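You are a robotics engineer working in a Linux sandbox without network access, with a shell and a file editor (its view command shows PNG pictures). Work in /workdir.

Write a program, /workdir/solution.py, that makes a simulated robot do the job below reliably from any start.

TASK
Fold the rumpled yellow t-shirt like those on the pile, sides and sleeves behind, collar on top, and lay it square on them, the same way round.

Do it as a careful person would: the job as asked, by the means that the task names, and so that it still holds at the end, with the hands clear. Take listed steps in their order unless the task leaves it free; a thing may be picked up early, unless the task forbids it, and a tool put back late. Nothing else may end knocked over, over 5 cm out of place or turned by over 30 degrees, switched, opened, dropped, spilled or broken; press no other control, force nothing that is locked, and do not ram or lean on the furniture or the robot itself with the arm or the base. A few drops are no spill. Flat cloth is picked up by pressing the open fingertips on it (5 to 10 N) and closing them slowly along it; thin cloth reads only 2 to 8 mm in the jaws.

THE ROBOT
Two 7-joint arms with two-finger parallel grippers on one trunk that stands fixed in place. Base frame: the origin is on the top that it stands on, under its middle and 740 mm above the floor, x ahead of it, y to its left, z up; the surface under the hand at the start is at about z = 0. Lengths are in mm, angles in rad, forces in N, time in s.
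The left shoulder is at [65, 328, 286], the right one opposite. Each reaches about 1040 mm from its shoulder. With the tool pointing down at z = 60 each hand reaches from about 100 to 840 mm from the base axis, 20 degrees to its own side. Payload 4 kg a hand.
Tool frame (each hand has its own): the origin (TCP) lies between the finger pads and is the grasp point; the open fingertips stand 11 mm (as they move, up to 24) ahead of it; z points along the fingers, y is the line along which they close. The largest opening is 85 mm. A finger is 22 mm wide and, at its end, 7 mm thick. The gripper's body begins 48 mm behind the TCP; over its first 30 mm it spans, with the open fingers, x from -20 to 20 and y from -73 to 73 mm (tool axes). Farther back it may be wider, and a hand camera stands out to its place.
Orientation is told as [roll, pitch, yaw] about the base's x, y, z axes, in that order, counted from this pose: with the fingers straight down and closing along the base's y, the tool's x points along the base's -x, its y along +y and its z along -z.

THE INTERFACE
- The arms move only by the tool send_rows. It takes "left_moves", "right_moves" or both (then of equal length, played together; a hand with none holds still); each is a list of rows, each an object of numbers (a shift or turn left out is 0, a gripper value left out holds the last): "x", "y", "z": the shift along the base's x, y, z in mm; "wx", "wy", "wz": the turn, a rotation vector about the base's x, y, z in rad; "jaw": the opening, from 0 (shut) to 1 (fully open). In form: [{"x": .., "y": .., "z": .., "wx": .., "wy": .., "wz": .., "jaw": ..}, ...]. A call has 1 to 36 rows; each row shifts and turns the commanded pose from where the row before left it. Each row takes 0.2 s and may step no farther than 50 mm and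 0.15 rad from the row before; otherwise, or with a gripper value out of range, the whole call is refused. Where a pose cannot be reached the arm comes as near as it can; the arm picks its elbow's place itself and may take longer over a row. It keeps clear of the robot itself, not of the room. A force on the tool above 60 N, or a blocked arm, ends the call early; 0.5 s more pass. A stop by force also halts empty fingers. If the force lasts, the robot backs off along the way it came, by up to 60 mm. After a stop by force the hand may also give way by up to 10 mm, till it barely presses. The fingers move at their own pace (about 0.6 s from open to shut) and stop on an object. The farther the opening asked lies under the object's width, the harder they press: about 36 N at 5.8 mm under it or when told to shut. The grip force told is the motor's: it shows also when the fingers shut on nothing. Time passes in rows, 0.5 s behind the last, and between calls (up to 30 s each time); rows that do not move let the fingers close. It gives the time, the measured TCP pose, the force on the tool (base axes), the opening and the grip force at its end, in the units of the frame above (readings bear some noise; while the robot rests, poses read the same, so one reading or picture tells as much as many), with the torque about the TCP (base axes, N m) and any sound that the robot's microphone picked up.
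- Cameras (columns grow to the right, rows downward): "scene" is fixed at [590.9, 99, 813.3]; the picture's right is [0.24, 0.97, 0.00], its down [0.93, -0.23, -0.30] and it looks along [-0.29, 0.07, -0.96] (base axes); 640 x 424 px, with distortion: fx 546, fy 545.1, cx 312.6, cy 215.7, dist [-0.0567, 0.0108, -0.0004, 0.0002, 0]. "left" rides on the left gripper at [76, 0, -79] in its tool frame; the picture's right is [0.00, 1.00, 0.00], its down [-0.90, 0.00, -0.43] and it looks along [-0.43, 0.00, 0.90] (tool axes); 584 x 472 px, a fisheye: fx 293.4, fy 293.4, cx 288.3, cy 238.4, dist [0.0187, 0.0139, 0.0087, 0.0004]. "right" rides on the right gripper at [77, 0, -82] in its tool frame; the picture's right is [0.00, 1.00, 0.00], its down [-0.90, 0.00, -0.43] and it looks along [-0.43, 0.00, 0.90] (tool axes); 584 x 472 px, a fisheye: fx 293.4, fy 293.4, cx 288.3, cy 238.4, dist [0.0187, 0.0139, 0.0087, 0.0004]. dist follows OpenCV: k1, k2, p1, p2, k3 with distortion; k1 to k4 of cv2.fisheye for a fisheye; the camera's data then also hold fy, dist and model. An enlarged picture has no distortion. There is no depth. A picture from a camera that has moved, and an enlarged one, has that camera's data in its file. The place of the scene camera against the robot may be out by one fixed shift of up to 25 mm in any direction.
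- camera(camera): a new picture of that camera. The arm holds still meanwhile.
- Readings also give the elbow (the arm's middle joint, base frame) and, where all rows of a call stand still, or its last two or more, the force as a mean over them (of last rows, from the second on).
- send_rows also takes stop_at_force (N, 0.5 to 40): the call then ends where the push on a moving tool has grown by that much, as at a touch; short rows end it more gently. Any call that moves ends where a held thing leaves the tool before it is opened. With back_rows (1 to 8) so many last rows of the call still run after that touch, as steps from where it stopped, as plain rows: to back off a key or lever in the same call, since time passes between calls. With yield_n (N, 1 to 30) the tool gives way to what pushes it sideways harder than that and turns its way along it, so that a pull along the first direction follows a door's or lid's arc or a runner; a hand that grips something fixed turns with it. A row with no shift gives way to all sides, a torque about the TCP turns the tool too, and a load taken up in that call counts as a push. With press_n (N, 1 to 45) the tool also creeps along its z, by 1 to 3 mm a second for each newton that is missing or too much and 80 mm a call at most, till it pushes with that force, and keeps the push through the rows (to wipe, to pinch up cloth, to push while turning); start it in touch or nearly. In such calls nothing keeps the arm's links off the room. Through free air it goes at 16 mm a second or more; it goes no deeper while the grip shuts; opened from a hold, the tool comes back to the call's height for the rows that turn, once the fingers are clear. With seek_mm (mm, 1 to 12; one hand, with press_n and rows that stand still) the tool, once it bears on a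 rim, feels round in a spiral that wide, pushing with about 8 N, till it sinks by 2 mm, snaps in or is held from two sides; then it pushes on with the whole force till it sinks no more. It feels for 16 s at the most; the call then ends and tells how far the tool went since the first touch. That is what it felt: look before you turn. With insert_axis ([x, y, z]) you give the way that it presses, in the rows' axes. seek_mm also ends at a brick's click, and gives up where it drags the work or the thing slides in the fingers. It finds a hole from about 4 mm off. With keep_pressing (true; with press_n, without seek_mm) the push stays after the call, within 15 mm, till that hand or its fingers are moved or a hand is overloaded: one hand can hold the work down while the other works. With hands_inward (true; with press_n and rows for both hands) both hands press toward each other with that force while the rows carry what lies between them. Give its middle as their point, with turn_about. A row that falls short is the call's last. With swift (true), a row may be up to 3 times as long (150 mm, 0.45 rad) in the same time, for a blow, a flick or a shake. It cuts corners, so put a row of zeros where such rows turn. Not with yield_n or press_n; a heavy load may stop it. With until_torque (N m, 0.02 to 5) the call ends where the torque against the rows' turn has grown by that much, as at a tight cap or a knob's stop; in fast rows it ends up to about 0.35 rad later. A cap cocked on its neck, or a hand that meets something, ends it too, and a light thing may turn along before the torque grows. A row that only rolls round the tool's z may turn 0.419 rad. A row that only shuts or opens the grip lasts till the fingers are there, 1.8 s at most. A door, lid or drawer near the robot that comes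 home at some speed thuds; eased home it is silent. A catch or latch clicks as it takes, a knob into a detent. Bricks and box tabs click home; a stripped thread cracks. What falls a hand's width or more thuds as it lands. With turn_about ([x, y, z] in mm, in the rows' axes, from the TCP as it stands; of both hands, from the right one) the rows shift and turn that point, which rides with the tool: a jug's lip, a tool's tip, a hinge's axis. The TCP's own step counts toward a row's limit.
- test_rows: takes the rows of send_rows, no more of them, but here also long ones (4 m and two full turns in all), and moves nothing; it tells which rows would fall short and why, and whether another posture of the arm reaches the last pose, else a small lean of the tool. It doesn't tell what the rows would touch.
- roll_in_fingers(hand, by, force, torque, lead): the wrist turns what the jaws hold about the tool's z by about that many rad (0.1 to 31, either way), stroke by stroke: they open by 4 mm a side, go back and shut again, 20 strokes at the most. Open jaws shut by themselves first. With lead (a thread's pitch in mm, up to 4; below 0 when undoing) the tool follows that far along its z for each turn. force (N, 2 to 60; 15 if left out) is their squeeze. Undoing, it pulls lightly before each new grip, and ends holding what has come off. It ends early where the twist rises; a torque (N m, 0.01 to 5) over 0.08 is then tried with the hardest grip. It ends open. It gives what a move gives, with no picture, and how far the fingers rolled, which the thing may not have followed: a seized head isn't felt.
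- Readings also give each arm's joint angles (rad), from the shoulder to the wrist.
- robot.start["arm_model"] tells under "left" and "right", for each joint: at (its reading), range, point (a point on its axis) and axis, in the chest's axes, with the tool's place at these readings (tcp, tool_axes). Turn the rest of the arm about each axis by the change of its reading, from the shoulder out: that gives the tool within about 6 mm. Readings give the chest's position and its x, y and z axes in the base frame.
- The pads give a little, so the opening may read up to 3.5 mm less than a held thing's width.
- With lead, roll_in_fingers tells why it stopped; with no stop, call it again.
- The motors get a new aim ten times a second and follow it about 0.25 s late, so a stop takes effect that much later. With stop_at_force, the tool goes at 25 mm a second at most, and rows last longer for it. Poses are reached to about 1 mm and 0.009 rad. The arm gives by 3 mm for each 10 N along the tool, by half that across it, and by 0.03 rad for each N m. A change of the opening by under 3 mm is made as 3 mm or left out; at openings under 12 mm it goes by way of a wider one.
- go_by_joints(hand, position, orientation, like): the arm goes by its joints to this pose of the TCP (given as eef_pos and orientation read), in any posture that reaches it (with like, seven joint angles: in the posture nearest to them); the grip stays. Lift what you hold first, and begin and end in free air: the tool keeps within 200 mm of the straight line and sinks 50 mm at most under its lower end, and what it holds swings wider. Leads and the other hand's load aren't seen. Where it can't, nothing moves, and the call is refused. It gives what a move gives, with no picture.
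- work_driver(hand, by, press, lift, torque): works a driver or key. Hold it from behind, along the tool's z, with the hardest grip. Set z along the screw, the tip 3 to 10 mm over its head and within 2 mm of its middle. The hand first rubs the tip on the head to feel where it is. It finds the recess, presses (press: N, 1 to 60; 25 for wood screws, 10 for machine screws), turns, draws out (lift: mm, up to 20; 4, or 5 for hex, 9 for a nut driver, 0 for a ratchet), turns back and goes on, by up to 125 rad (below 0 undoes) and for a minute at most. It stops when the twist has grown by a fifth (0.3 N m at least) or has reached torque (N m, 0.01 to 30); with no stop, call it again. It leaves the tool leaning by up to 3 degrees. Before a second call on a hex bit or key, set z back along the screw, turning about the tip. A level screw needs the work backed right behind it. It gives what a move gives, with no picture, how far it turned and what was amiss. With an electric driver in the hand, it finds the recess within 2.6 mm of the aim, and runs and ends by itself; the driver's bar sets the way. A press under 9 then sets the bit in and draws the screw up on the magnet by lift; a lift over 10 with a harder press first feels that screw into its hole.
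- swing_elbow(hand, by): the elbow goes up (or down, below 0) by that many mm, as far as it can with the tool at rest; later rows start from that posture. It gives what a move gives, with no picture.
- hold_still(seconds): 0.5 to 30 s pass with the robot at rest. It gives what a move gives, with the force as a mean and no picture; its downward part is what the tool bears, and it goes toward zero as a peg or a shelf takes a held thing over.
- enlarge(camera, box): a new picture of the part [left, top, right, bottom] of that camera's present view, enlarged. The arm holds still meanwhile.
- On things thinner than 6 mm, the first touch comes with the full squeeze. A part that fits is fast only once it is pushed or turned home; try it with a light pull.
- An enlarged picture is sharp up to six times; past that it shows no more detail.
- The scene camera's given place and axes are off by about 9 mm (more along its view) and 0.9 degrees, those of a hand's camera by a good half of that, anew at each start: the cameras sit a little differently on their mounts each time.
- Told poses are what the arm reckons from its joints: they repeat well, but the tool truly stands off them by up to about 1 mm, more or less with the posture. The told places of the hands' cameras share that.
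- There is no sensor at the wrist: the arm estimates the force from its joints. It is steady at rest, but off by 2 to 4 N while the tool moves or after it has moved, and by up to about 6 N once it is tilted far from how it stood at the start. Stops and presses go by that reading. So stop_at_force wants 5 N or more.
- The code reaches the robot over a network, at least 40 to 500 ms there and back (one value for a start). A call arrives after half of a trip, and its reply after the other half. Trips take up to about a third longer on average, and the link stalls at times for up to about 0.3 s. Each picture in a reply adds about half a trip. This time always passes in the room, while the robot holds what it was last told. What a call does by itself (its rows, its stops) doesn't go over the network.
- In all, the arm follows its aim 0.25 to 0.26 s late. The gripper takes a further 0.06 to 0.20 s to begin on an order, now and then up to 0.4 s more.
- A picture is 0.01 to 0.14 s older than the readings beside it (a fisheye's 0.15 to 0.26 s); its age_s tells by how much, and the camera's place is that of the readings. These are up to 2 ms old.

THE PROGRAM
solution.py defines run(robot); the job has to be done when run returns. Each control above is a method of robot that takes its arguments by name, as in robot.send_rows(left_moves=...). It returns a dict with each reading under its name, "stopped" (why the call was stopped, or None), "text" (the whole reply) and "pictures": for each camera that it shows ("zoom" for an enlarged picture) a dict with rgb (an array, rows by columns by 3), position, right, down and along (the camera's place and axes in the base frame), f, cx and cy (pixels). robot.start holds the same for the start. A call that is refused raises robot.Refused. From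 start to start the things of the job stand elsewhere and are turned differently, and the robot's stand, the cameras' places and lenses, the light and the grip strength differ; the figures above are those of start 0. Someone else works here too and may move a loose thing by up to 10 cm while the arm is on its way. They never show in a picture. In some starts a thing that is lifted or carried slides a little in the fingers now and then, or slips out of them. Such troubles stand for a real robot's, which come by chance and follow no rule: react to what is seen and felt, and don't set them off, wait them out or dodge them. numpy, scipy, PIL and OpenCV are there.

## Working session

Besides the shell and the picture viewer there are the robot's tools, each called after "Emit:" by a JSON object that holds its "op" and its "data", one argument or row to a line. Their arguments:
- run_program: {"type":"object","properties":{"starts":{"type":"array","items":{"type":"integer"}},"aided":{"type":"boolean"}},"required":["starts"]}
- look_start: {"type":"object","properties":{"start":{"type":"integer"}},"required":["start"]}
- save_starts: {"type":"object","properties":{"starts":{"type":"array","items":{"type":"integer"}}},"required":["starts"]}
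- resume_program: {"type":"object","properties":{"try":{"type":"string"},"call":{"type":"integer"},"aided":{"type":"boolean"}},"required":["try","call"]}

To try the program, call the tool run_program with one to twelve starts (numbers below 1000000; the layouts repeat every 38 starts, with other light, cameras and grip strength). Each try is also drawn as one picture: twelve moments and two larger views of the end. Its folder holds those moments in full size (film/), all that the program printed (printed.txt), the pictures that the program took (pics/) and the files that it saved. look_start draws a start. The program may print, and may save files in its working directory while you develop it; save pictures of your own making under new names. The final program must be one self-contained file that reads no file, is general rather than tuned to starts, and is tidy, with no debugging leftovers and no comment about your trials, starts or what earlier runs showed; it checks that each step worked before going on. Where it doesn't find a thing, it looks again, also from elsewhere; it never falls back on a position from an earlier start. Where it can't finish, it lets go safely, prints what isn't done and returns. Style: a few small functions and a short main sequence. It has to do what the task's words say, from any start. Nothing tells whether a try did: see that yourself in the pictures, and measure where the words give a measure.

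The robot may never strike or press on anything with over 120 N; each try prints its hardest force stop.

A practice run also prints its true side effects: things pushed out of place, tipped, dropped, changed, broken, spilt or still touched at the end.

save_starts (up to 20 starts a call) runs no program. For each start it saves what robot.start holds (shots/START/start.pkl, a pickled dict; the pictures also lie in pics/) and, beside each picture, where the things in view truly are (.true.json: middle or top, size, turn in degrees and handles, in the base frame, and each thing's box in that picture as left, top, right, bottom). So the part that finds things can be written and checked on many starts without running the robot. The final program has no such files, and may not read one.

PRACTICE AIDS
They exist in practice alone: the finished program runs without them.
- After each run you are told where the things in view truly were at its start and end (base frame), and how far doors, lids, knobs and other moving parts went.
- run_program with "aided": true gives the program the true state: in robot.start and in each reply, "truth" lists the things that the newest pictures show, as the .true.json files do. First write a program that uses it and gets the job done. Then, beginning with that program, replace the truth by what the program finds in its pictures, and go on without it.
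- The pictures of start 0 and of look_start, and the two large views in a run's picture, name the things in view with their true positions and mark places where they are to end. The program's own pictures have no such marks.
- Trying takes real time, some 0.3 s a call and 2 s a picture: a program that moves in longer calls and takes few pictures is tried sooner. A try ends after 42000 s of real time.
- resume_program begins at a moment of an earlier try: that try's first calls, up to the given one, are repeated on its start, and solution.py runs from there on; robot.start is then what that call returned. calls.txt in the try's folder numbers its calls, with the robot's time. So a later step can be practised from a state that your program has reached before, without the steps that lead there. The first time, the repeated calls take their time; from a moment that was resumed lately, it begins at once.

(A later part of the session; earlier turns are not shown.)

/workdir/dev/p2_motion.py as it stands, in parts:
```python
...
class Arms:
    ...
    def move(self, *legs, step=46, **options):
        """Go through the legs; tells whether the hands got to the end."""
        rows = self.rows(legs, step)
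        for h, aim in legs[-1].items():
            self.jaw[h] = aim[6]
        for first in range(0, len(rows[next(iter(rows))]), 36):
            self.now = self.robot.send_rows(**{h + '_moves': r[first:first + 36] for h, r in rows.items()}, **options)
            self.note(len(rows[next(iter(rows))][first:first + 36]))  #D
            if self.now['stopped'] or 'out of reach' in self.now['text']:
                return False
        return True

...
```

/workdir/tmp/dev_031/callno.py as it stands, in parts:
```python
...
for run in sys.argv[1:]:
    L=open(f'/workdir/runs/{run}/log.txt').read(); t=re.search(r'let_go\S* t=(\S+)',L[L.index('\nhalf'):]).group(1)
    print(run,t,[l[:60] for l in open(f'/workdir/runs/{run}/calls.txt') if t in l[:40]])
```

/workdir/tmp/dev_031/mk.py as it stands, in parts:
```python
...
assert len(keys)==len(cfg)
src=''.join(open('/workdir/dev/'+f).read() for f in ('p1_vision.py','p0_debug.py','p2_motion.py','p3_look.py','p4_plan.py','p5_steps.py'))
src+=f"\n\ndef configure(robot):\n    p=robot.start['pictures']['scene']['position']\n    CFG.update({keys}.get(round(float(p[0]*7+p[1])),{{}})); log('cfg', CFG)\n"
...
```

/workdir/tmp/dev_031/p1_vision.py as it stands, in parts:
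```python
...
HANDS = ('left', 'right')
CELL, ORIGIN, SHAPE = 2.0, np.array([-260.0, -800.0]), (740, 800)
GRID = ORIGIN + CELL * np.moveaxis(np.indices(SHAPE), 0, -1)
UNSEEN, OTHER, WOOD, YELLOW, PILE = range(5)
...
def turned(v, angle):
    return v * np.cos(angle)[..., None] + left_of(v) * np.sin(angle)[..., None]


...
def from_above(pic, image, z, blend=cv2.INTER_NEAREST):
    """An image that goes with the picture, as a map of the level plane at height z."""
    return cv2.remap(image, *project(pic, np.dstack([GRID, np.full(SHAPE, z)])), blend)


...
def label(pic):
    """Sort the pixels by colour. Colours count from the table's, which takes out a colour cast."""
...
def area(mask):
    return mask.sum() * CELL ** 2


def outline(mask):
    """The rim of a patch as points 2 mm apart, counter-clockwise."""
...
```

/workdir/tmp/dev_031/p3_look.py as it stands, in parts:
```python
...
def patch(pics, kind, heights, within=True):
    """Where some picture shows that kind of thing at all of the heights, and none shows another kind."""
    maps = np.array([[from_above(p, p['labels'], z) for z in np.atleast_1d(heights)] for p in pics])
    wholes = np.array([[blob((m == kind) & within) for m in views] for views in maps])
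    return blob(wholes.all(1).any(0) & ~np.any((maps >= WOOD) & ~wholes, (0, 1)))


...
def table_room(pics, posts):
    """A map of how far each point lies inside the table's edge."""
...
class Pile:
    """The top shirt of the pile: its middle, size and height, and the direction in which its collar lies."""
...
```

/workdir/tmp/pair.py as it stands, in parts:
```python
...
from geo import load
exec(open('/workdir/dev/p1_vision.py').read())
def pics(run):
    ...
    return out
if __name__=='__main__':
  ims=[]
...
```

View /workdir/tmp/v.png

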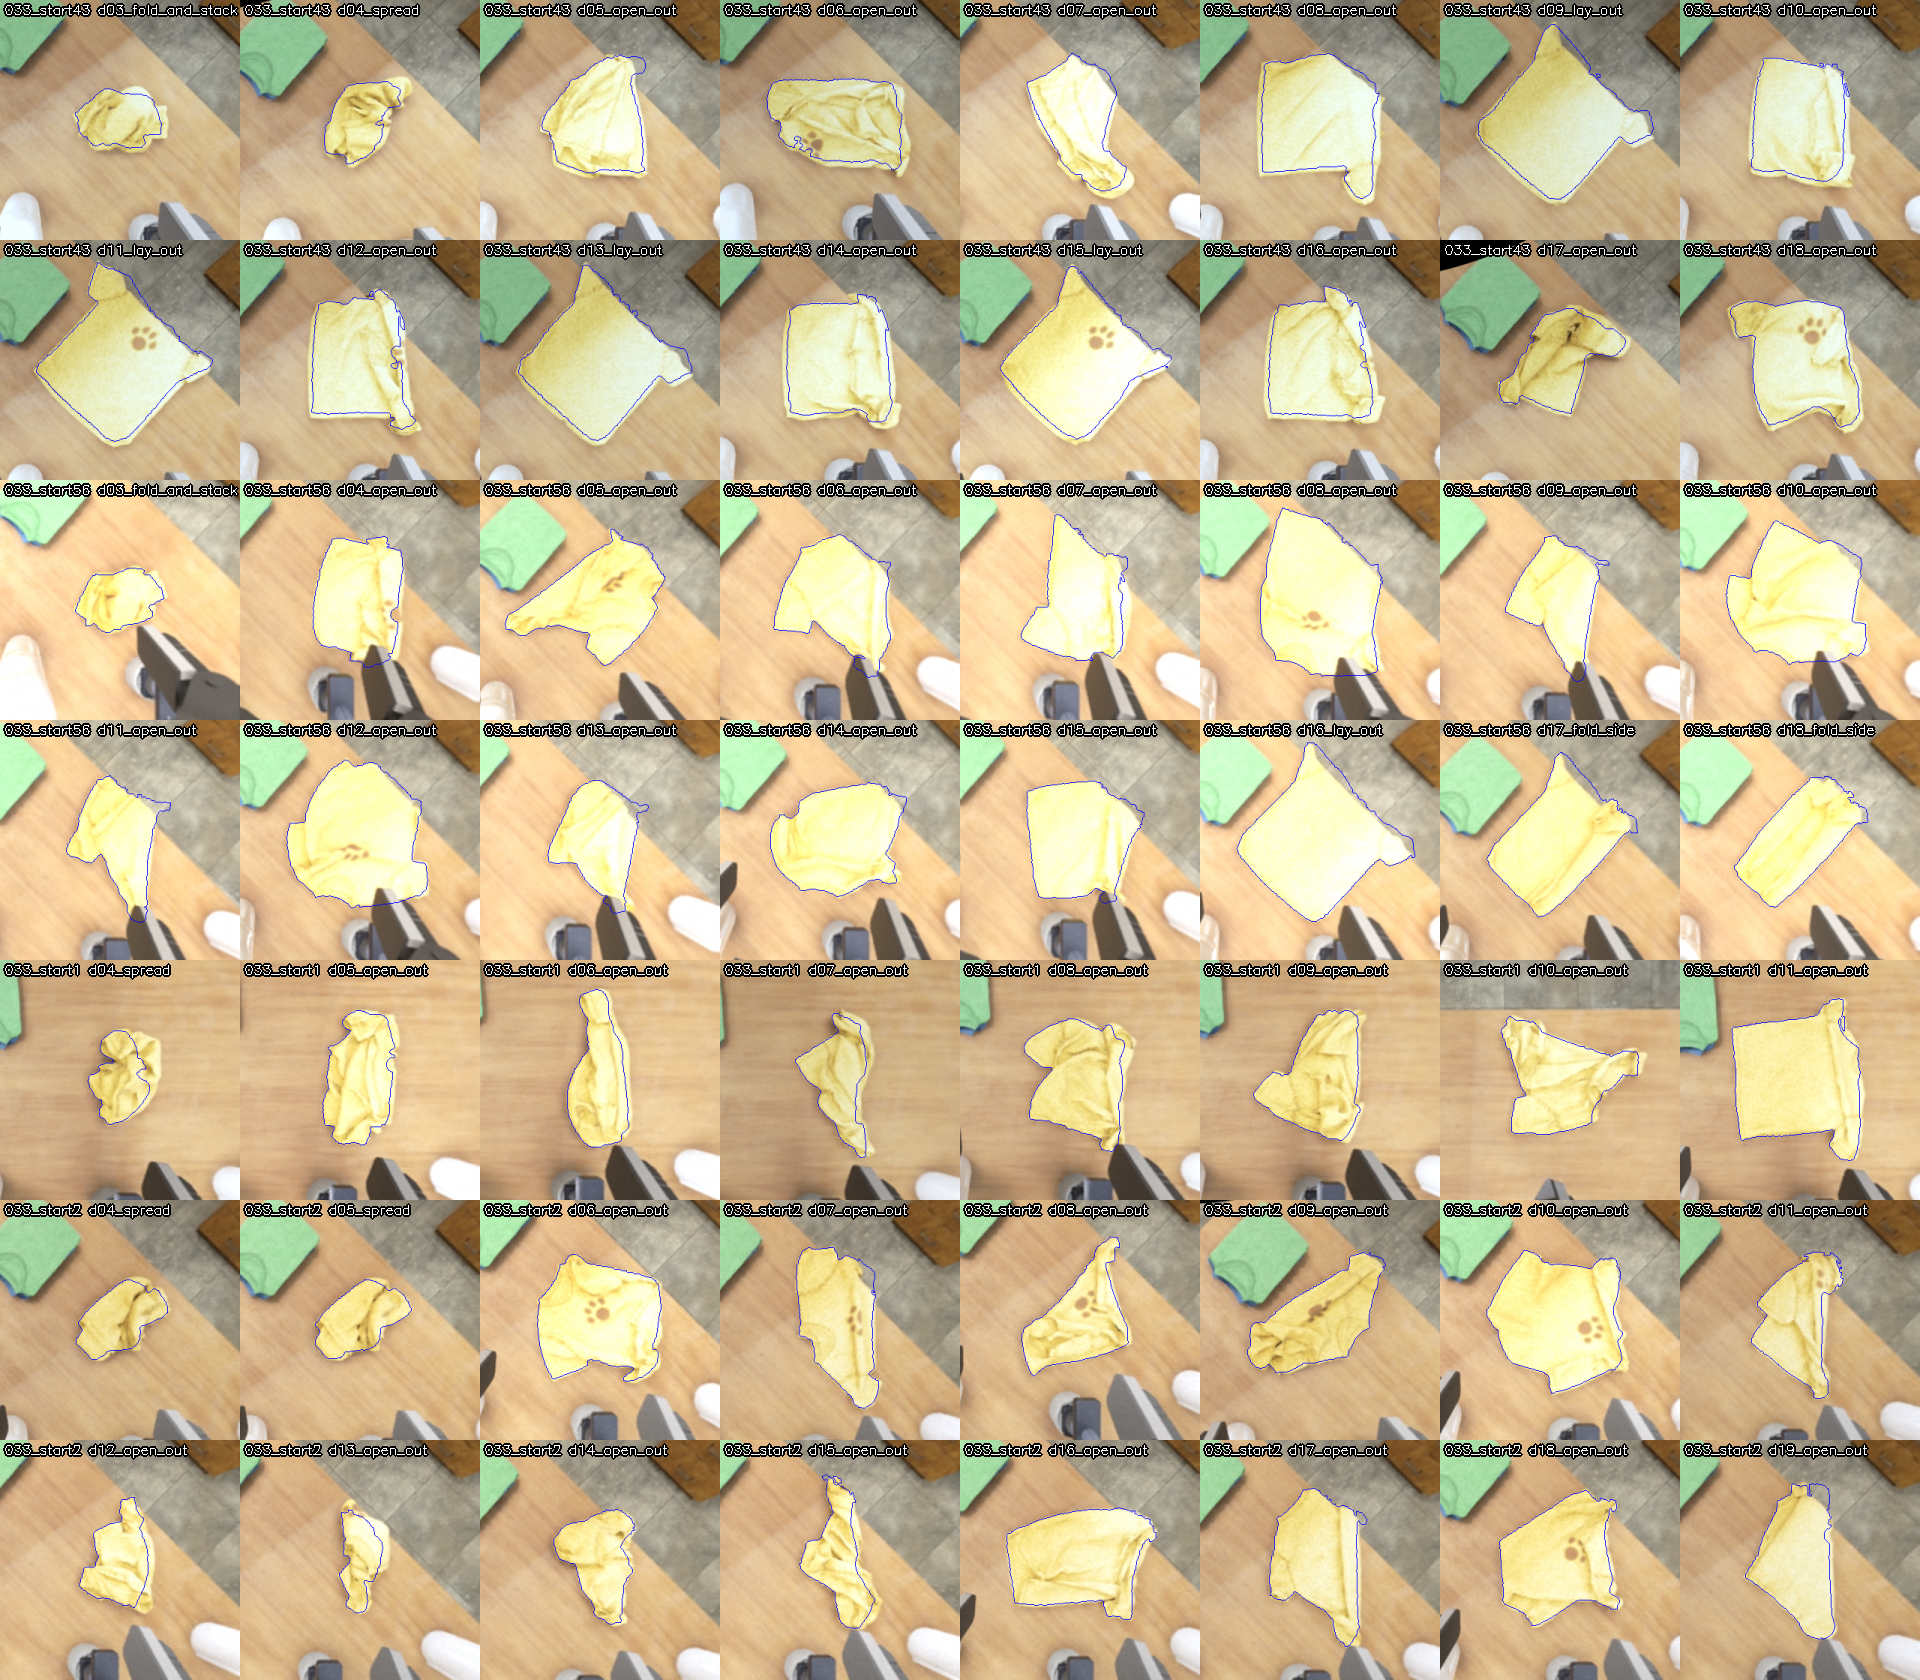

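```bash
cd /workdir/runs; for d in 03[013]_*; do echo $d $(grep ^calib $d/log.txt | cut -c7-) "| print" $(grep ^print $d/log.txt | cut -c7-); done; echo; for d in 02[0-9]_* 03[013]_*; do grep -m1 -E "(open_out|hold_up)\[.*stopped" $d/log.txt | awk -v d=$d '{print d,$5,$7,$8,$9,$10,$15,$16,$17,$18}'; done | tail -50
```

```text
030_start43 left [3.68, -1.89] 0.94 right [6.25, 7.17] 0.94 | print 0.0
030_start48 left [-14.19, -3.42] 0.57 right [-3.61, -0.21] 0.79 | print 0.0
030_start51 left [1.23, 4.31] 0.66 right [-4.15, 7.43] 0.92 | print 0.0
030_start54 left [2.95, 1.17] 0.96 right [11.24, 4.52] 0.92 | print 0.0
030_start56 left [3.52, -1.92] 0.94 right [-2.05, 5.65] 0.93 | print 0.0
030_start57 left [-3.96, 8.17] 0.93 right [1.39, 1.45] 0.76 | print 1380.0 0.0
030_start58 left [-7.75, -1.12] 0.83 right [-5.4, 5.93] 0.89 | print 0.0
030_start59 left [-1.29, -2.53] 0.94 right [0.21, -2.23] 0.94 | print 0.0
030_start61 left [-7.91, -3.29] 0.76 right [-4.55, 2.9] 0.91 | print 0.0
030_start68 left [-4.7, 1.73] 0.93 right [-7.41, -8.23] 0.78 | print 0.0
030_start69 left [-3.07, 1.91] 0.94 right [0.72, 4.42] 0.83 | print 0.0
030_start71 left [-2.66, -1.73] 0.93 right [0.76, 2.11] 0.62 | print 0.0
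031_start38 left [-0.08, -2.24] 0.94 right [-3.39, 7.87] 0.87 | print 0.0
031_start40 left [5.69, 1.33] 0.93 right [9.23, -3.91] 0.93 | print
031_start43 left [3.01, -2.65] 0.93 right [6.23, 7.19] 0.95 | print 20.0
031_start44 left [0.69, -1.88] 0.92 right [5.57, -1.78] 0.84 | print 0.0
031_start49 left [0.87, 4.94] 0.95 right [-6.95, 1.39] 0.89 | print 0.0
031_start50 left [-3.62, 0.03] 0.9 right [-6.08, -2.08] 0.86 | print 0.0
031_start56 left [4.39, -2.41] 0.95 right [-2.06, 5.65] 0.93 | print 60.0
031_start58 left [-7.23, -0.28] 0.82 right [-4.66, 6.6] 0.87 | print 68.0
031_start65 left [2.83, 0.18] 0.92 right [-3.21, 2.41] 0.9 | print 0.0
031_start75 left [1.04, 7.01] 0.94 right [2.74, -0.73] 0.94 | print 0.0
031_start81 left [-6.97, -4.46] 0.81 right [-3.04, 5.19] 0.94 | print 0.0
031_start94 left [-2.09, 4.55] 0.94 right [2.48, 1.98] 0.94 | print 0.0
033_start1 left [-6.41, -0.28] 0.69 right [-9.86, 9.04] 0.81 | print 0.0
033_start2 left [-4.8, 3.75] 0.82 right [-1.72, -6.88] 0.9 | print 1480.0
033_start24 left [2.52, -5.82] 0.78 right [1.35, -5.69] 0.95 | print 0.0
033_start40 left [4.97, 0.63] 0.93 right [9.23, -3.91] 0.93 | print 0.0
033_start43 left [3.01, -2.65] 0.93 right [6.23, 7.18] 0.94 | print 240.0 1384.0 144.0 1504.0 1612.0 40.0
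033_start52 left [-4.5, 2.99] 0.91 right [2.75, -1.58] 0.93 | print 0.0
033_start56 left [4.39, -2.42] 0.93 right [-1.12, 6.0] 0.93 | print 92.0
033_start58 left [-7.75, -1.13] 0.83 right [-5.4, 5.93] 0.86 | print 8.0
033_start60 left [-9.85, 4.53] 0.87 right [6.72, 6.1] 0.94 | print 0.0
033_start63 left [5.76, 1.0] 0.93 right [-5.98, 2.11] 0.88 | print 0.0
033_start75 left [1.05, 7.01] 0.94 right [2.74, -0.72] 0.94 | print 0.0
033_start94 left [-2.09, 4.55] 0.95 right [1.54, 1.63] 0.94 | print 0.0

023_start10 223, F[0, -4, 0] w3.2 F[0, 5, 0] w3.7
023_start11 218, F[-2, -6, -2] w2.7 F[0, 4, -1] w3.6
023_start13 208, F[0, -6, -3] w3.9 F[1, 4, 2] w3.2
023_start15 256, F[1, -3, 0] w2.9 F[1, 3, 0] w2.9
023_start18 217, F[0, -3, 0] w2.0 F[-1, 3, -2] w3.9
023_start20 217, F[-1, -4, 0] w3.3 F[-2, 4, 0] w3.3
023_start21 216, F[1, -5, -1] w2.9 F[0, 4, 1] w2.9
023_start25 226, F[0, -4, 0] w3.1 F[1, 3, -2] w3.6
023_start27 -25, F[-4, -3, 0] w3.3 F[4, 2, -1] w3.5
023_start4 228, F[0, -6, -2] w2.3 F[0, 5, 0] w3.0
023_start5 218, F[2, -1, 1] w2.7 F[0, 2, -1] w2.7
023_start6 209, F[-1, -3, 0] w4.8 F[0, 6, -1] w2.9
030_start43 211, F[0, -6, -1] w6.8 F[-2, 5, -2] w3.3
030_start48 223, F[1, -3, 1] w2.8 F[0, 2, 3] w2.4
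030_start51 225, F[2, -6, 0] w3.3 F[0, 6, 0] w3.0
030_start54 222, F[3, -1, 0] w2.9 F[-1, 3, -1] w3.2
030_start56 210, F[0, -1, 1] w2.1 F[1, 2, 0] w3.6
030_start57 208, F[0, -2, 0] w3.2 F[0, 4, 0] w3.2
030_start58 253, F[0, -6, -1] w2.4 F[-1, 4, 1] w2.8
030_start59 227, F[0, -5, 0] w3.9 F[-1, 4, 1] w3.2
030_start61 218, F[0, -4, -1] w3.5 F[0, 4, -1] w2.9
030_start68 216, F[1, -5, -1] w3.6 F[1, 8, 0] w3.6
030_start69 219, F[0, -2, -1] w2.8 F[-1, 3, 0] w2.5
030_start71 230, F[1, -4, -1] w3.3 F[-2, 4, 0] w4.5
031_start38 220, F[-2, -3, 0] w2.9 F[1, 2, -1] w2.9
031_start40 268, F[0, 0, 0] w0.4 F[-1, 0, 1] w3.2
031_start43 204, F[2, -3, 0] w6.8 F[1, 5, -1] w3.3
031_start44 252, F[0, -4, -1] w3.2 F[2, 2, -1] w3.2
031_start49 255, F[1, -5, 0] w2.5 F[-1, 2, 0] w2.9
031_start50 251, F[1, -5, 0] w2.6 F[0, 1, 0] w3.3
031_start56 215, F[0, -2, 0] w2.1 F[-2, 4, 0] w3.9
031_start58 225, F[0, -5, -2] w2.4 F[0, 5, 0] w2.8
031_start65 210, F[-1, -3, -1] w2.3 F[1, 4, 0] w2.8
031_start75 220, F[-1, -4, -1] w2.6 F[1, 4, 0] w3.6
031_start81 214, F[1, -4, 0] w2.5 F[1, 4, -2] w2.5
031_start94 198, F[0, 0, 0] w2.9 F[0, -2, 0] w3.2
033_start1 214, F[0, -3, 1] w3.6 F[0, 4, -1] w3.6
033_start2 219, F[0, -6, -1] w2.8 F[2, 4, 0] w3.2
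033_start24 220, F[1, -5, -2] w2.7 F[1, 4, 0] w2.7
033_start40 221, F[0, -4, 0] w2.3 F[-2, 6, 1] w3.6
033_start43 214, F[0, -1, 0] w0.0 F[0, 1, 0] w3.3
033_start52 238, F[0, -4, 0] w1.9 F[0, 5, -2] w3.6
033_start56 224, F[-1, -3, 0] w1.3 F[-1, 4, 0] w3.6
033_start58 221, F[0, -4, -1] w3.6 F[0, 3, 0] w4.0
033_start60 212, F[0, -4, 0] w4.0 F[1, 5, 0] w2.6
033_start63 203, F[-2, 0, 2] w2.6 F[0, 0, 0] w3.2
033_start75 228, F[0, -4, -1] w2.3 F[-1, 5, -1] w2.3
033_start94 212, F[0, -4, 1] w3.2 F[3, 5, -1] w2.9
```

```bash
cd /workdir/tmp; cat lab.py; ls ../runs/031_start43/pics | head -50; cat ../runs/031_start43/pics/$(ls ../runs/031_start43/pics | grep json | head -1); cd ../runs;  for d in 03[013]_*; do echo $d $(grep -m1 ^flat $d/log.txt | cut -c5-) "|" $(grep -m1 ^pile $d/log.txt); done
```

```text
import sys
from pair import *
COL=np.array([[0,0,0],[128,128,128],[60,100,160],[0,255,255],[0,200,0]],'u1')
rows=[]
for spec in sys.argv[1:]:
    run,i=spec.split(':'); pr=pics(run)[int(i)]
    rows.append(np.hstack([x for p in pr for x in (p['rgb'][...,::-1],COL[p['labels']])]))
im=np.vstack(rows); cv2.imwrite('v.png',cv2.resize(im,None,fx=.78,fy=.78,interpolation=cv2.INTER_AREA))
000_left.json
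000_left.png
000_right.json
000_right.png
000_scene.json
000_scene.png
006_left.json
006_left.png
007_right.json
007_right.png
010_left.json
010_left.png
011_right.json
011_right.png
014_left.json
014_left.png
017_left.json
017_left.png
019_right.json
019_right.png
022_right.json
022_right.png
028_left.json
028_left.png
029_right.json
029_right.png
032_left.json
032_left.png
033_right.json
033_right.png
036_left.json
036_left.png
037_right.json
037_right.png
043_left.json
043_left.png
044_right.json
044_right.png
047_left.json
047_left.png
048_right.json
048_right.png
054_left.json
054_left.png
055_right.json
055_right.png
078_left.json
078_left.png
079_right.json
079_right.png
{"position": [437.2, 536.2, 346.5], "right": [0.0003, 1.0, -0.0016], "down": [0.9028, 0.0004, 0.4302], "along": [0.4302, -0.0016, -0.9028], "f": 293.4, "cx": 288.3, "cy": 238.4, "fy": 293.4, "dist": [0.0187, 0.0139, 0.0087, 0.0004], "model": "fisheye", "age_s": 0.209}030_start43 [110.89, 3.42, 10.89] [-157.36, 152.47] [12.04, 416.35] 434.48 | pile [546.26, 342.18] 179.29 218.63 40.0 138.67
030_start48 [211.82, 33.02, -12.67] [-160.09, 161.69] [0.08, 424.86] 438.08 | pile [822.98, 275.45] 185.88 227.57 40.0 137.86
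030_start51 [654.64, -91.41, 167.82] [-158.89, 157.08] [0.37, 422.94] 435.78 | pile [878.6, -187.26] 182.92 225.26 40.0 93.49
030_start54 [178.79, 22.66, -9.69] [-155.2, 158.28] [0.87, 424.64] 447.68 | pile [386.94, 377.62] 184.39 224.1 40.0 -176.73
030_start56 [150.71, 57.91, -26.56] [-157.63, 156.64] [0.72, 314.41] 376.63 | pile [472.65, 275.6] 186.09 224.8 32.0 136.79
030_start57 [223.9, -18.89, 14.61] [-159.05, 160.13] [0.0, 422.77] 436.62 | pile [291.26, 399.23] 184.07 220.34 44.0 -133.6
030_start58 [205.73, 43.6, -34.25] [-160.02, 159.49] [0.0, 349.25] 382.31 | pile [540.06, 202.07] 186.05 227.38 40.0 138.81
030_start59 [180.24, 25.4, 25.72] [-159.34, 160.1] [0.48, 417.86] 433.05 | pile [683.26, 418.66] 186.04 227.24 40.0 138.37
030_start61 [139.18, 5.35, -6.92] [-152.27, 151.99] [0.87, 376.59] 391.66 | pile [290.69, 378.49] 182.6 222.06 40.0 -177.61
030_start68 [223.53, 24.86, -12.64] [-158.31, 157.25] [0.14, 417.89] 431.57 | pile [488.95, 376.17] 182.44 222.75 40.0 -177.51
030_start69 [215.77, 14.28, -10.85] [-157.12, 155.97] [0.87, 419.83] 434.33 | pile [588.44, 376.5] 182.17 220.57 44.0 -176.63
030_start71 [210.91, -24.3, 14.77] [-155.38, 158.91] [0.71, 420.84] 438.16 | pile [291.5, 396.5] 185.61 225.79 40.0 -135.0
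031_start38 [226.37, -48.2, 19.94] [-157.85, 158.55] [0.51, 419.17] 434.14 | pile [291.57, 401.81] 185.25 218.21 44.0 -132.51
031_start40 | pile [545.58, 275.95] 181.73 222.85 36.0 136.85
031_start43 [245.14, 195.37, -40.71] [-155.24, 153.06] [0.65, 337.37] 358.36 | pile [545.61, 341.35] 180.53 217.61 40.0 138.01
031_start44 [210.8, -17.64, 15.69] [-158.84, 156.95] [0.81, 415.51] 428.4 | pile [291.27, 402.69] 183.47 223.03 40.0 -133.36
031_start49 [127.32, 15.45, -8.97] [-159.24, 157.74] [-0.0, 385.65] 406.56 | pile [287.51, 374.46] 183.52 221.93 44.0 -178.49
031_start50 [200.13, 37.35, -17.85] [-159.41, 160.04] [0.26, 422.78] 437.4 | pile [821.27, 203.95] 184.78 225.03 40.0 136.68
031_start56 [188.14, 145.81, -43.02] [-155.07, 154.88] [0.54, 345.81] 356.51 | pile [473.83, 274.79] 186.44 224.7 32.0 136.68
031_start58 [228.96, 75.22, -40.94] [-159.44, 157.43] [0.62, 358.46] 388.44 | pile [539.84, 202.27] 186.25 225.69 40.0 136.74
031_start65 [176.53, 8.55, -17.24] [-153.59, 155.02] [0.43, 413.84] 433.29 | pile [687.26, 207.1] 186.73 224.85 32.0 137.49
031_start75 [242.8, 179.97, -32.18] [-152.65, 153.91] [1.37, 385.48] 409.35 | pile [615.42, 345.8] 183.45 221.21 36.0 135.86
031_start81 [239.97, 224.54, -39.94] [-155.95, 156.24] [0.0, 366.64] 380.2 | pile [544.18, 344.6] 186.47 223.92 36.0 135.83
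031_start94 [184.24, 144.43, -39.32] [-155.54, 155.64] [0.43, 355.15] 364.07 | pile [471.47, 273.56] 184.28 225.94 36.0 136.64
033_start1 [208.65, 30.15, -15.73] [-156.76, 155.4] [1.1, 423.66] 435.42 | pile [535.72, 326.23] 183.79 221.7 44.0 -178.78
033_start2 | pile [545.45, 275.23] 183.0 223.46 36.0 136.74
033_start24 [619.46, 44.84, -138.13] [-157.44, 154.58] [1.79, 415.08] 430.6 | pile [984.53, -187.57] 183.68 220.93 36.0 92.86
033_start40 [238.44, 163.51, -42.28] [-154.4, 153.05] [0.42, 377.1] 381.66 | pile [545.79, 275.84] 179.57 223.12 36.0 136.74
033_start43 [245.72, 207.86, -39.68] [-150.38, 149.79] [0.45, 347.43] 373.58 | pile [545.35, 341.68] 180.09 218.95 40.0 137.73
033_start52 [256.24, 155.86, -39.47] [-159.74, 158.02] [-0.0, 426.92] 443.23 | pile [680.7, 275.59] 186.07 224.86 40.0 136.68
033_start56 [178.0, 144.0, -43.15] [-153.82, 154.77] [-0.0, 341.96] 365.48 | pile [475.06, 276.7] 185.87 225.34 32.0 137.49
033_start58 [221.94, 78.03, -40.46] [-159.08, 158.52] [0.21, 366.02] 391.16 | pile [539.34, 202.14] 186.37 228.07 40.0 138.37
033_start60 [206.13, 48.5, -16.6] [-156.24, 158.2] [1.01, 420.06] 438.87 | pile [753.32, 270.81] 185.9 221.42 44.0 136.64
033_start63 [187.0, -45.51, 20.86] [-157.04, 156.12] [0.48, 409.73] 430.56 | pile [684.47, 277.05] 184.39 224.9 36.0 138.18
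033_start75 [268.58, 221.63, -41.25] [-151.78, 152.46] [0.52, 380.82] 406.68 | pile [614.8, 346.19] 183.83 222.56 36.0 135.86
033_start94 [180.51, 133.2, -37.99] [-153.28, 155.68] [0.71, 348.09] 367.29 | pile [471.94, 274.05] 184.99 225.79 36.0 138.01
```

```bash
cd /workdir/tmp; cat pair.py; cat > cal.py <<'E'
import sys,glob,json,time,itertools,re
src=''.join(open('/workdir/dev/'+f).read() for f in ('p1_vision.py','p0_debug.py','p2_motion.py','p3_look.py'))
exec(src)
def load(run):
    out=[]
    for f in sorted(glob.glob(f'/workdir/runs/{run}/pics/*.json')):
        if f.endswith(('left.json','right.json')) and '/000_' not in f:
            p={k:np.array(v) if isinstance(v,list) else v for k,v in json.load(open(f)).items()}
            p['file']=f; p['hand']=f.split('_')[-1][:-5]; out.append(p)
    return out
def full(p):
    p['rgb']=cv2.imread(p['file'][:-4]+'png')[...,::-1].copy(); p['labels']=label(p); return p
AXES=('right','down','along')
def corrected(pic, error):
    axes = np.array([pic[k] for k in AXES])
    shift, turn = error.reshape(2, 3) @ axes
    return {**pic, 'position': pic['position'] + shift, **dict(zip(AXES, Rotation.from_rotvec(turn / 700).apply(axes)))}
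def drift(pic, spot):
    ray = np.r_[spot, 0] - pic['position']
    axes = np.array([pic[k] for k in AXES])
    moves = np.vstack([axes, np.cross(axes, ray) / 700])
    return np.kron([pic['hand'] == h for h in HANDS], (moves - ray * moves[:, 2:] / ray[2]).T[:2])
def grain(pic):
    view = np.log(from_above(pic, pic['rgb'].mean(-1, 'f4') + 10, 0, cv2.INTER_LINEAR) + 1)
    return cv2.GaussianBlur(view, (0, 0), 0.8) - cv2.GaussianBlur(view, (0, 0), 6), ndimage.minimum_filter(from_above(pic, pic['labels'], 0) == WOOD, 65, mode='constant')
def calib(pics, thr=0.5):
    rows, gaps, sc = [], [], []
    for (a, (ga, wa)), (b, (gb, wb)) in itertools.combinations(zip(pics, map(grain, pics)), 2):
        for r, c in 30 * np.argwhere((wa & wb)[::30, ::30]):
            if min(r,c)<45: continue
            m = cv2.matchTemplate(ga[r - 45:r + 45, c - 45:c + 45], gb[r - 25:r + 25, c - 25:c + 25], cv2.TM_CCOEFF_NORMED)
            sc.append(m.max())
            if m.max() > thr:
                gaps.append(CELL * (np.array(np.unravel_index(m.argmax(), m.shape)) - 20))
                rows.append(drift(b, GRID[r, c]) - drift(a, GRID[r, c]))
    rows, gaps = np.vstack([np.eye(12), *rows]), np.hstack([np.zeros(12), *gaps])
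    from scipy.optimize import least_squares
    e = least_squares(lambda e: rows @ e - gaps, np.zeros(12), loss='soft_l1').x
    res=rows@e-gaps
    print(' n',len(sc),'used',len(gaps)//2-6,'gap',np.median(abs(gaps)).round(1),'res',np.percentile(abs(res),[50,90]).round(1),e.round(1).tolist())
    return dict(zip(HANDS, e.reshape(2, 6)))
if __name__=='__main__':
  for run in sys.argv[1:]:
    P=load(run); k=next(i for i in range(len(P)) if P[i]['hand']==P[i+1]['hand']=='left')
    print(run); t=time.time(); E=calib([full(p) for p in P[k:k+12]]); 
    L=open(f'/workdir/runs/{run}/log.txt').read()
    class A: pass
    seq=iter(range(k+12,len(P),2))
    def look(arms,spot): i=next(seq); return [corrected(full(p),E[p['hand']]) for p in P[i:i+2]]
    log=lambda *a: print('   ',*[np.round(x,1).tolist() if not isinstance(x,str) else x for x in a])
    old=re.findall(r'^pile (.*)',L,re.M)[0]; print('    old ',old,'| t',round(time.time()-t))
    room=table_room([corrected(p,E[p['hand']]) for p in P[k+4:k+12]],np.array([[0,0],[60,330],[60,-330]]))
    Pile(None,np.array(eval(old[:old.index(']')+1])),room>0)
E
python3 cal.py 033_start43 033_start75 033_start40 030_start61 033_start1 031_start38 030_start48 033_start56
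```

```text
import sys,glob,re,numpy as np,cv2
from geo import load
exec(open('/workdir/dev/p1_vision.py').read())
def pics(run):
    d=f'/workdir/runs/{run}'
    cal={m[0]:np.array(eval(m[1])) for m in re.findall(r'calib (\w+) (\[.*?\])',open(d+'/log.txt').read())}
    cal=cal or {m[0]:np.array(eval(m[1])) for m in re.findall(r'calib (\w+) (\[.*?\])',open('/workdir/runs/016_start12/log.txt').read())}
    fs=sorted(glob.glob(d+'/pics/*.png')); out=[]
    for a,b in zip(fs,fs[1:]):
        if a.endswith('left.png') and b.endswith('right.png') and int(b.split('/')[-1][:3])==int(a.split('/')[-1][:3])+1:
            pr=[]
            for f,h in ((a,'left'),(b,'right')):
                p=load(f); ey=unit(p['right'][:2]); p['position'][:2]-=cal[h][0]*-left_of(ey)+cal[h][1]*ey; p['labels']=label(p); p['name']=f.split('/')[-1][:3]; pr.append(p)
            out.append(pr)
    return out
if __name__=='__main__':
  ims=[]
  for spec in sys.argv[1:]:
    run,i=spec.split(':'); pr=pics(run)[int(i)]
    ms=[blob(from_above(p,p['labels'],4)==YELLOW) for p in pr]; c=np.argwhere(ms[0]|ms[1]).mean(0).astype(int)
    for p in pr:
        im=from_above(p,p['rgb'],4,cv2.INTER_LINEAR)[...,::-1].copy()
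        for m,col in zip(ms,((255,0,0),(0,0,255))): cv2.drawContours(im,cv2.findContours(m.astype('u1'),cv2.RETR_EXTERNAL,cv2.CHAIN_APPROX_NONE)[0],-1,col,1)
        im=np.pad(im,((140,140),(140,140),(0,0)))[c[0]:c[0]+280,c[1]:c[1]+280][::-1,::-1].copy(); cv2.putText(im,run[4:]+' '+p['name'],(3,12),0,.4,(0,0,0)); ims.append(im)
  ims+=[ims[0]*0]*(-len(ims)%4)
  cv2.imwrite('v.png',cv2.resize(np.vstack([np.hstack(ims[i:i+4]) for i in range(0,len(ims),4)]),None,fx=1.5,fy=1.5))
033_start43
 n 395 used 380 gap 10.0 res [1.1 3.2] [3.0, -3.9, 3.8, 1.7, -2.3, 1.4, -3.6, 2.2, -15.1, 1.7, -6.7, 4.2]
    old  [545.35, 341.68] 180.09 218.95 40.0 137.73 | t 1
    pile [542.4, 344.3] 184.4 223.5 40.0 136.7
033_start75
 n 621 used 551 gap 4.0 res [0.8 2.6] [-2.8, -1.6, -4.0, -3.7, -4.3, -2.9, 1.9, -0.7, -5.4, -0.8, -0.7, -3.1]
    old  [614.8, 346.19] 183.83 222.56 36.0 135.86 | t 1
    pile [611.8, 344.2] 185.3 221.0 40.0 135.9
033_start40
 n 379 used 355 gap 4.0 res [0.8 3.1] [-1.7, -3.7, -3.2, 0.0, 1.8, 1.7, 0.6, -3.4, -11.6, -0.2, 7.3, -4.4]
    old  [545.79, 275.84] 179.57 223.12 36.0 136.74 | t 1
    pile [542.0, 273.1] 184.6 221.9 40.0 136.7
030_start61
 n 428 used 428 gap 6.0 res [0.7 1.7] [2.6, 5.7, -0.6, -5.9, -0.8, 1.9, -0.2, -0.2, 4.7, -2.8, -5.6, 1.8]
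    old  [290.69, 378.49] 182.6 222.06 40.0 -177.61 | t 1
    pile [289.5, 376.0] 183.3 221.3 44.0 -178.8
033_start1
 n 1568 used 1558 gap 6.0 res [0.7 1.9] [-0.5, 7.4, -0.1, -0.6, 0.7, 2.4, -7.2, 1.5, 10.0, -4.4, 0.4, -1.7]
    old  [535.72, 326.23] 183.79 221.7 44.0 -178.78 | t 2
    pile [537.2, 325.1] 181.5 219.9 44.0 -177.1
031_start38
 n 2362 used 2335 gap 4.0 res [0.6 1.7] [0.8, 0.8, -4.0, -1.5, 0.1, 4.7, -4.9, 1.0, 6.3, -0.5, -3.0, -1.2]
    old  [291.57, 401.81] 185.25 218.21 44.0 -132.51 | t 2
    pile [291.4, 401.0] 185.9 222.3 40.0 -132.6
030_start48
 n 1610 used 1585 gap 6.0 res [0.8 2.5] [3.4, 8.8, 2.8, -8.1, -2.2, 5.2, -0.4, -1.9, 9.0, -2.9, -0.1, 2.1]
    old  [822.98, 275.45] 185.88 227.57 40.0 137.86 | t 2
    pile [822.8, 274.6] 184.1 223.1 40.0 137.9
033_start56
 n 208 used 203 gap 4.0 res [0.8 1.9] [5.0, 3.6, -9.6, 4.1, -3.8, 0.4, -3.5, 2.4, -1.4, 0.5, -3.2, -0.1]
    old  [475.06, 276.7] 185.87 225.34 32.0 137.49 | t 1
    pile [471.8, 275.2] 184.8 226.7 36.0 136.6
```

```bash
cd /workdir/tmp; head -12 ../runs/033_start2/calls.txt | cut -c1-150; grep -m2 TRUE ../runs/033_start2/log.txt; cat > states.py <<'E'
from cal import *
import pickle
out=[]
for d in sorted(glob.glob('/workdir/runs/0[23]*_start*')):
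    run=d.split('/')[-1]
    try: L=open(d+'/log.txt').read().split('\n')
    except: continue
    if sum(l.startswith('tips') for l in L)<2 or not any(l.startswith('calib') for l in L): continue
    P=load(run); k=next(i for i in range(len(P)) if P[i]['hand']==P[i+1]['hand']=='left'); print(run,end='')
    E=calib([full(dict(p)) for p in P[k:k+12]]); num={int(p['file'].split('/')[-1].split('_')[0]):p for p in P}
    C=[(int(re.match(r'\s*(\d+)',l)[1]),float(re.findall(r'([\d.]+) s',l)[0]),l) for l in open(d+'/calls.txt') if re.match(r'\s*\d+',l)]
    t=place=span=grips=None
    for l in L:
        if m:=re.match(r'\s+\w+\[\d+\] t=([\d.]+)',l): t=float(m[1])
        if l.startswith('place'): place=np.array(eval(l[6:l.index(']')+1]))/[1,1,57.3]
        if m:=re.match(r'\s+(?:open_out|hold_up).*l:\[4\d\d, (\d+), [34]\d\d',l): span=2*int(m[1])
        if m:=re.match(r'\s+TRUE (open_out|spread|lay_out|take_off) .*own_corners=(\[\[.*?\]\]).*neck=(\[.*?\])',l):
            n=max(c[0] for c in C if c[1]<=t+0.05 and 'send_rows' in c[2]); ks=sorted(x for x in num if x>n)[:2]
            if len(ks)<2 or ks[1]-n>3: continue
            pics=[corrected(full(dict(num[x])),E[num[x]['hand']]) for x in ks]; mask=patch(pics,YELLOW,4)
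            if area(mask)<4000: continue
            c=np.argwhere(mask).mean(0).astype(int); im=np.pad(from_above(pics[0],pics[0]['rgb'],4,cv2.INTER_LINEAR),((150,150),(150,150),(0,0)))[c[0]:c[0]+300,c[1]:c[1]+300].copy()
            out.append(dict(run=run,kind=m[1],place=place,span=span,key=np.array(eval(m[2])),neck=np.array(eval(m[3])),rim=outline(mask),area=area(mask),im=im,o=GRID[c[0],c[1]]-300))
pickle.dump(out,open('states.pkl','wb')); print(len(out))
E
python3 states.py
```

```text
1 7.7 s go_by_joints
2 15.5 s go_by_joints
3 17.7 s send_rows
4 17.9 s camera
5 18.1 s camera
6 20.8 s send_rows
7 20.9 s camera
8 21.2 s camera
9 27.4 s send_rows
10 27.5 s camera
11 34.1 s send_rows
12 34.2 s camera
   TRUE init name=yellow t-shirt centre=[310.0, 95.0, 32.0] corners=[[298.0, -32.0, 8.0], [377.0, 10.0, 2.0], [292.0, 216.0, 4.0], [244.0, 186.0, 4.0]] top_z=111.0 own_corners=[[237.0, 127.0, 1.0], [305.0, 101.0, 1.0], [308.0, -16.0, 1.0], [296.0, 188.0, 1.0]] lies_open=0.21 neck=[374.0, 36.0, 5.0]
   TRUE fold_and_stack name=yellow t-shirt centre=[310.0, 95.0, 32.0] corners=[[298.0, -32.0, 8.0], [377.0, 10.0, 2.0], [292.0, 216.0, 4.0], [244.0, 186.0, 4.0]] top_z=111.0 own_corners=[[237.0, 127.0, 1.0], [305.0, 101.0, 1.0], [308.0, -16.0, 1.0], [296.0, 188.0, 1.0]] lies_open=0.21 neck=[374.0, 36.0, 5.0]
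023_start13 n 2109 used 1969 gap 4.0 res [0.7 2. ] [-0.3, 1.4, 3.4, 3.8, 2.2, 3.4, 2.7, 4.2, -6.3, -0.3, -4.0, 2.3]
023_start18 n 294 used 290 gap 4.0 res [0.9 2.5] [5.1, 4.1, 10.9, 0.7, -7.3, 0.5, -1.4, -0.2, 5.0, -7.9, -1.7, 2.5]
023_start27 n 737 used 716 gap 8.0 res [0.7 2. ] [-3.9, 8.8, -3.5, -5.5, 1.0, 0.8, -3.2, -2.3, -15.9, 6.3, 4.7, -6.1]
023_start4 n 1808 used 1790 gap 6.0 res [1.  2.7] [-1.6, -1.1, -1.8, 3.1, 5.4, -9.5, -1.5, -0.8, -3.8, -0.1, -1.1, -2.8]
023_start6 n 2240 used 2230 gap 6.0 res [0.8 2. ] [-0.1, -3.5, 3.3, 5.0, -1.1, -1.1, -3.1, 4.7, -9.7, 0.4, -2.1, 6.0]
030_start56 n 212 used 206 gap 4.0 res [0.8 2.2] [4.8, 1.5, -9.4, 1.5, -3.8, 0.9, -3.7, 1.2, -1.7, -1.1, -2.9, 0.1]
030_start57 n 2227 used 2211 gap 8.0 res [0.8 2. ] [-2.8, 1.4, -6.0, -7.6, -9.2, 0.7, -4.7, -1.5, -1.1, -0.9, 6.5, -2.2]
031_start65 n 814 used 803 gap 4.0 res [0.7 2.2] [1.1, 1.7, -14.0, -3.3, -1.2, 1.3, -0.1, -1.2, 0.4, -5.6, -6.1, 4.2]
031_start94 n 268 used 265 gap 4.0 res [0.7 2.2] [0.6, 0.4, 1.3, -0.0, -6.8, -1.1, -1.8, -0.3, -6.6, -1.7, -1.9, 5.3]
033_start1 n 1568 used 1558 gap 6.0 res [0.7 1.9] [-0.5, 7.4, -0.1, -0.6, 0.7, 2.4, -7.2, 1.5, 10.0, -4.4, 0.4, -1.7]
033_start2 n 359 used 346 gap 6.0 res [0.8 2.6] [-1.5, 0.5, -4.5, -7.8, -4.3, 3.9, 5.0, -1.2, -5.9, -8.7, 3.1, -2.5]
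033_start43 n 395 used 380 gap 10.0 res [1.1 3.2] [3.0, -3.9, 3.8, 1.7, -2.3, 1.4, -3.6, 2.2, -15.1, 1.7, -6.7, 4.2]
033_start56 n 208 used 203 gap 4.0 res [0.8 1.9] [5.0, 3.6, -9.6, 4.1, -3.8, 0.4, -3.5, 2.4, -1.4, 0.5, -3.2, -0.1]
27
```

```bash
cd /workdir/tmp; sed -i 's/c\[1\]<=t+0.05/c[1]<=t+0.7/' states.py; python3 states.py | tail -1; cat > sv.py <<'E'
from cal import *
import pickle
S=[s for s in pickle.load(open('states.pkl','rb')) if s['kind']=='open_out']
def draw(s,marks=(),text=''):
    p=s['place']; mid=s['rim'].mean(0); k=0.36; N=210
    def px(w): l=turned(np.asarray(w)[...,:2]-mid,-p[2]); return (N/2-k*l[...,::-1])
    ij=np.moveaxis(np.indices((N,N)),0,-1); w=mid+turned((N/2-ij)/k,p[2]); c=((w-s['o'])/CELL).astype('f4')
    im=cv2.remap(s['im'],c[...,1],c[...,0],cv2.INTER_LINEAR)[...,::-1].copy()
    for q,col in zip([*s['key'],s['neck']],[(0,0,255)]*2+[(255,0,0)]*2+[(0,130,0)]): cv2.circle(im,tuple(px(q).astype(int).tolist()),3,col,-1)
    for q in marks: cv2.circle(im,tuple(px(q).astype(int).tolist()),8,(0,0,0),2)
    cv2.putText(im,f"{text} {s['run'][9:]} w{s['span']} a{s['area']/1000:.0f}",(2,12),0,.42,(255,255,255),1); return im
def sheet(ims,n=9):
    ims=ims+[ims[0]*0]*(-len(ims)%n); cv2.imwrite('v.png',np.vstack([np.hstack(ims[i:i+n]) for i in range(0,len(ims),n)]))
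if __name__=='__main__':
    print(len(S)); a,b=map(int,sys.argv[1:3]); sheet([draw(s,text=str(i)) for i,s in list(enumerate(S))[a:b]])
E
python3 sv.py 60 141
```

```text
27
24Traceback (most recent call last):
  File "/workdir/tmp/sv.py", line 15, in <module>
    print(len(S)); a,b=map(int,sys.argv[1:3]); sheet([draw(s,text=str(i)) for i,s in list(enumerate(S))[a:b]])
                                               ~~~~~^^^^^^^^^^^^^^^^^^^^^^^^^^^^^^^^^^^^^^^^^^^^^^^^^^^^^^^^^^
  File "/workdir/tmp/sv.py", line 13, in sheet
    ims=ims+[ims[0]*0]*(-len(ims)%n); cv2.imwrite('v.png',np.vstack([np.hstack(ims[i:i+n]) for i in range(0,len(ims),n)]))
             ~~~^^^
IndexError: list index out of range
```

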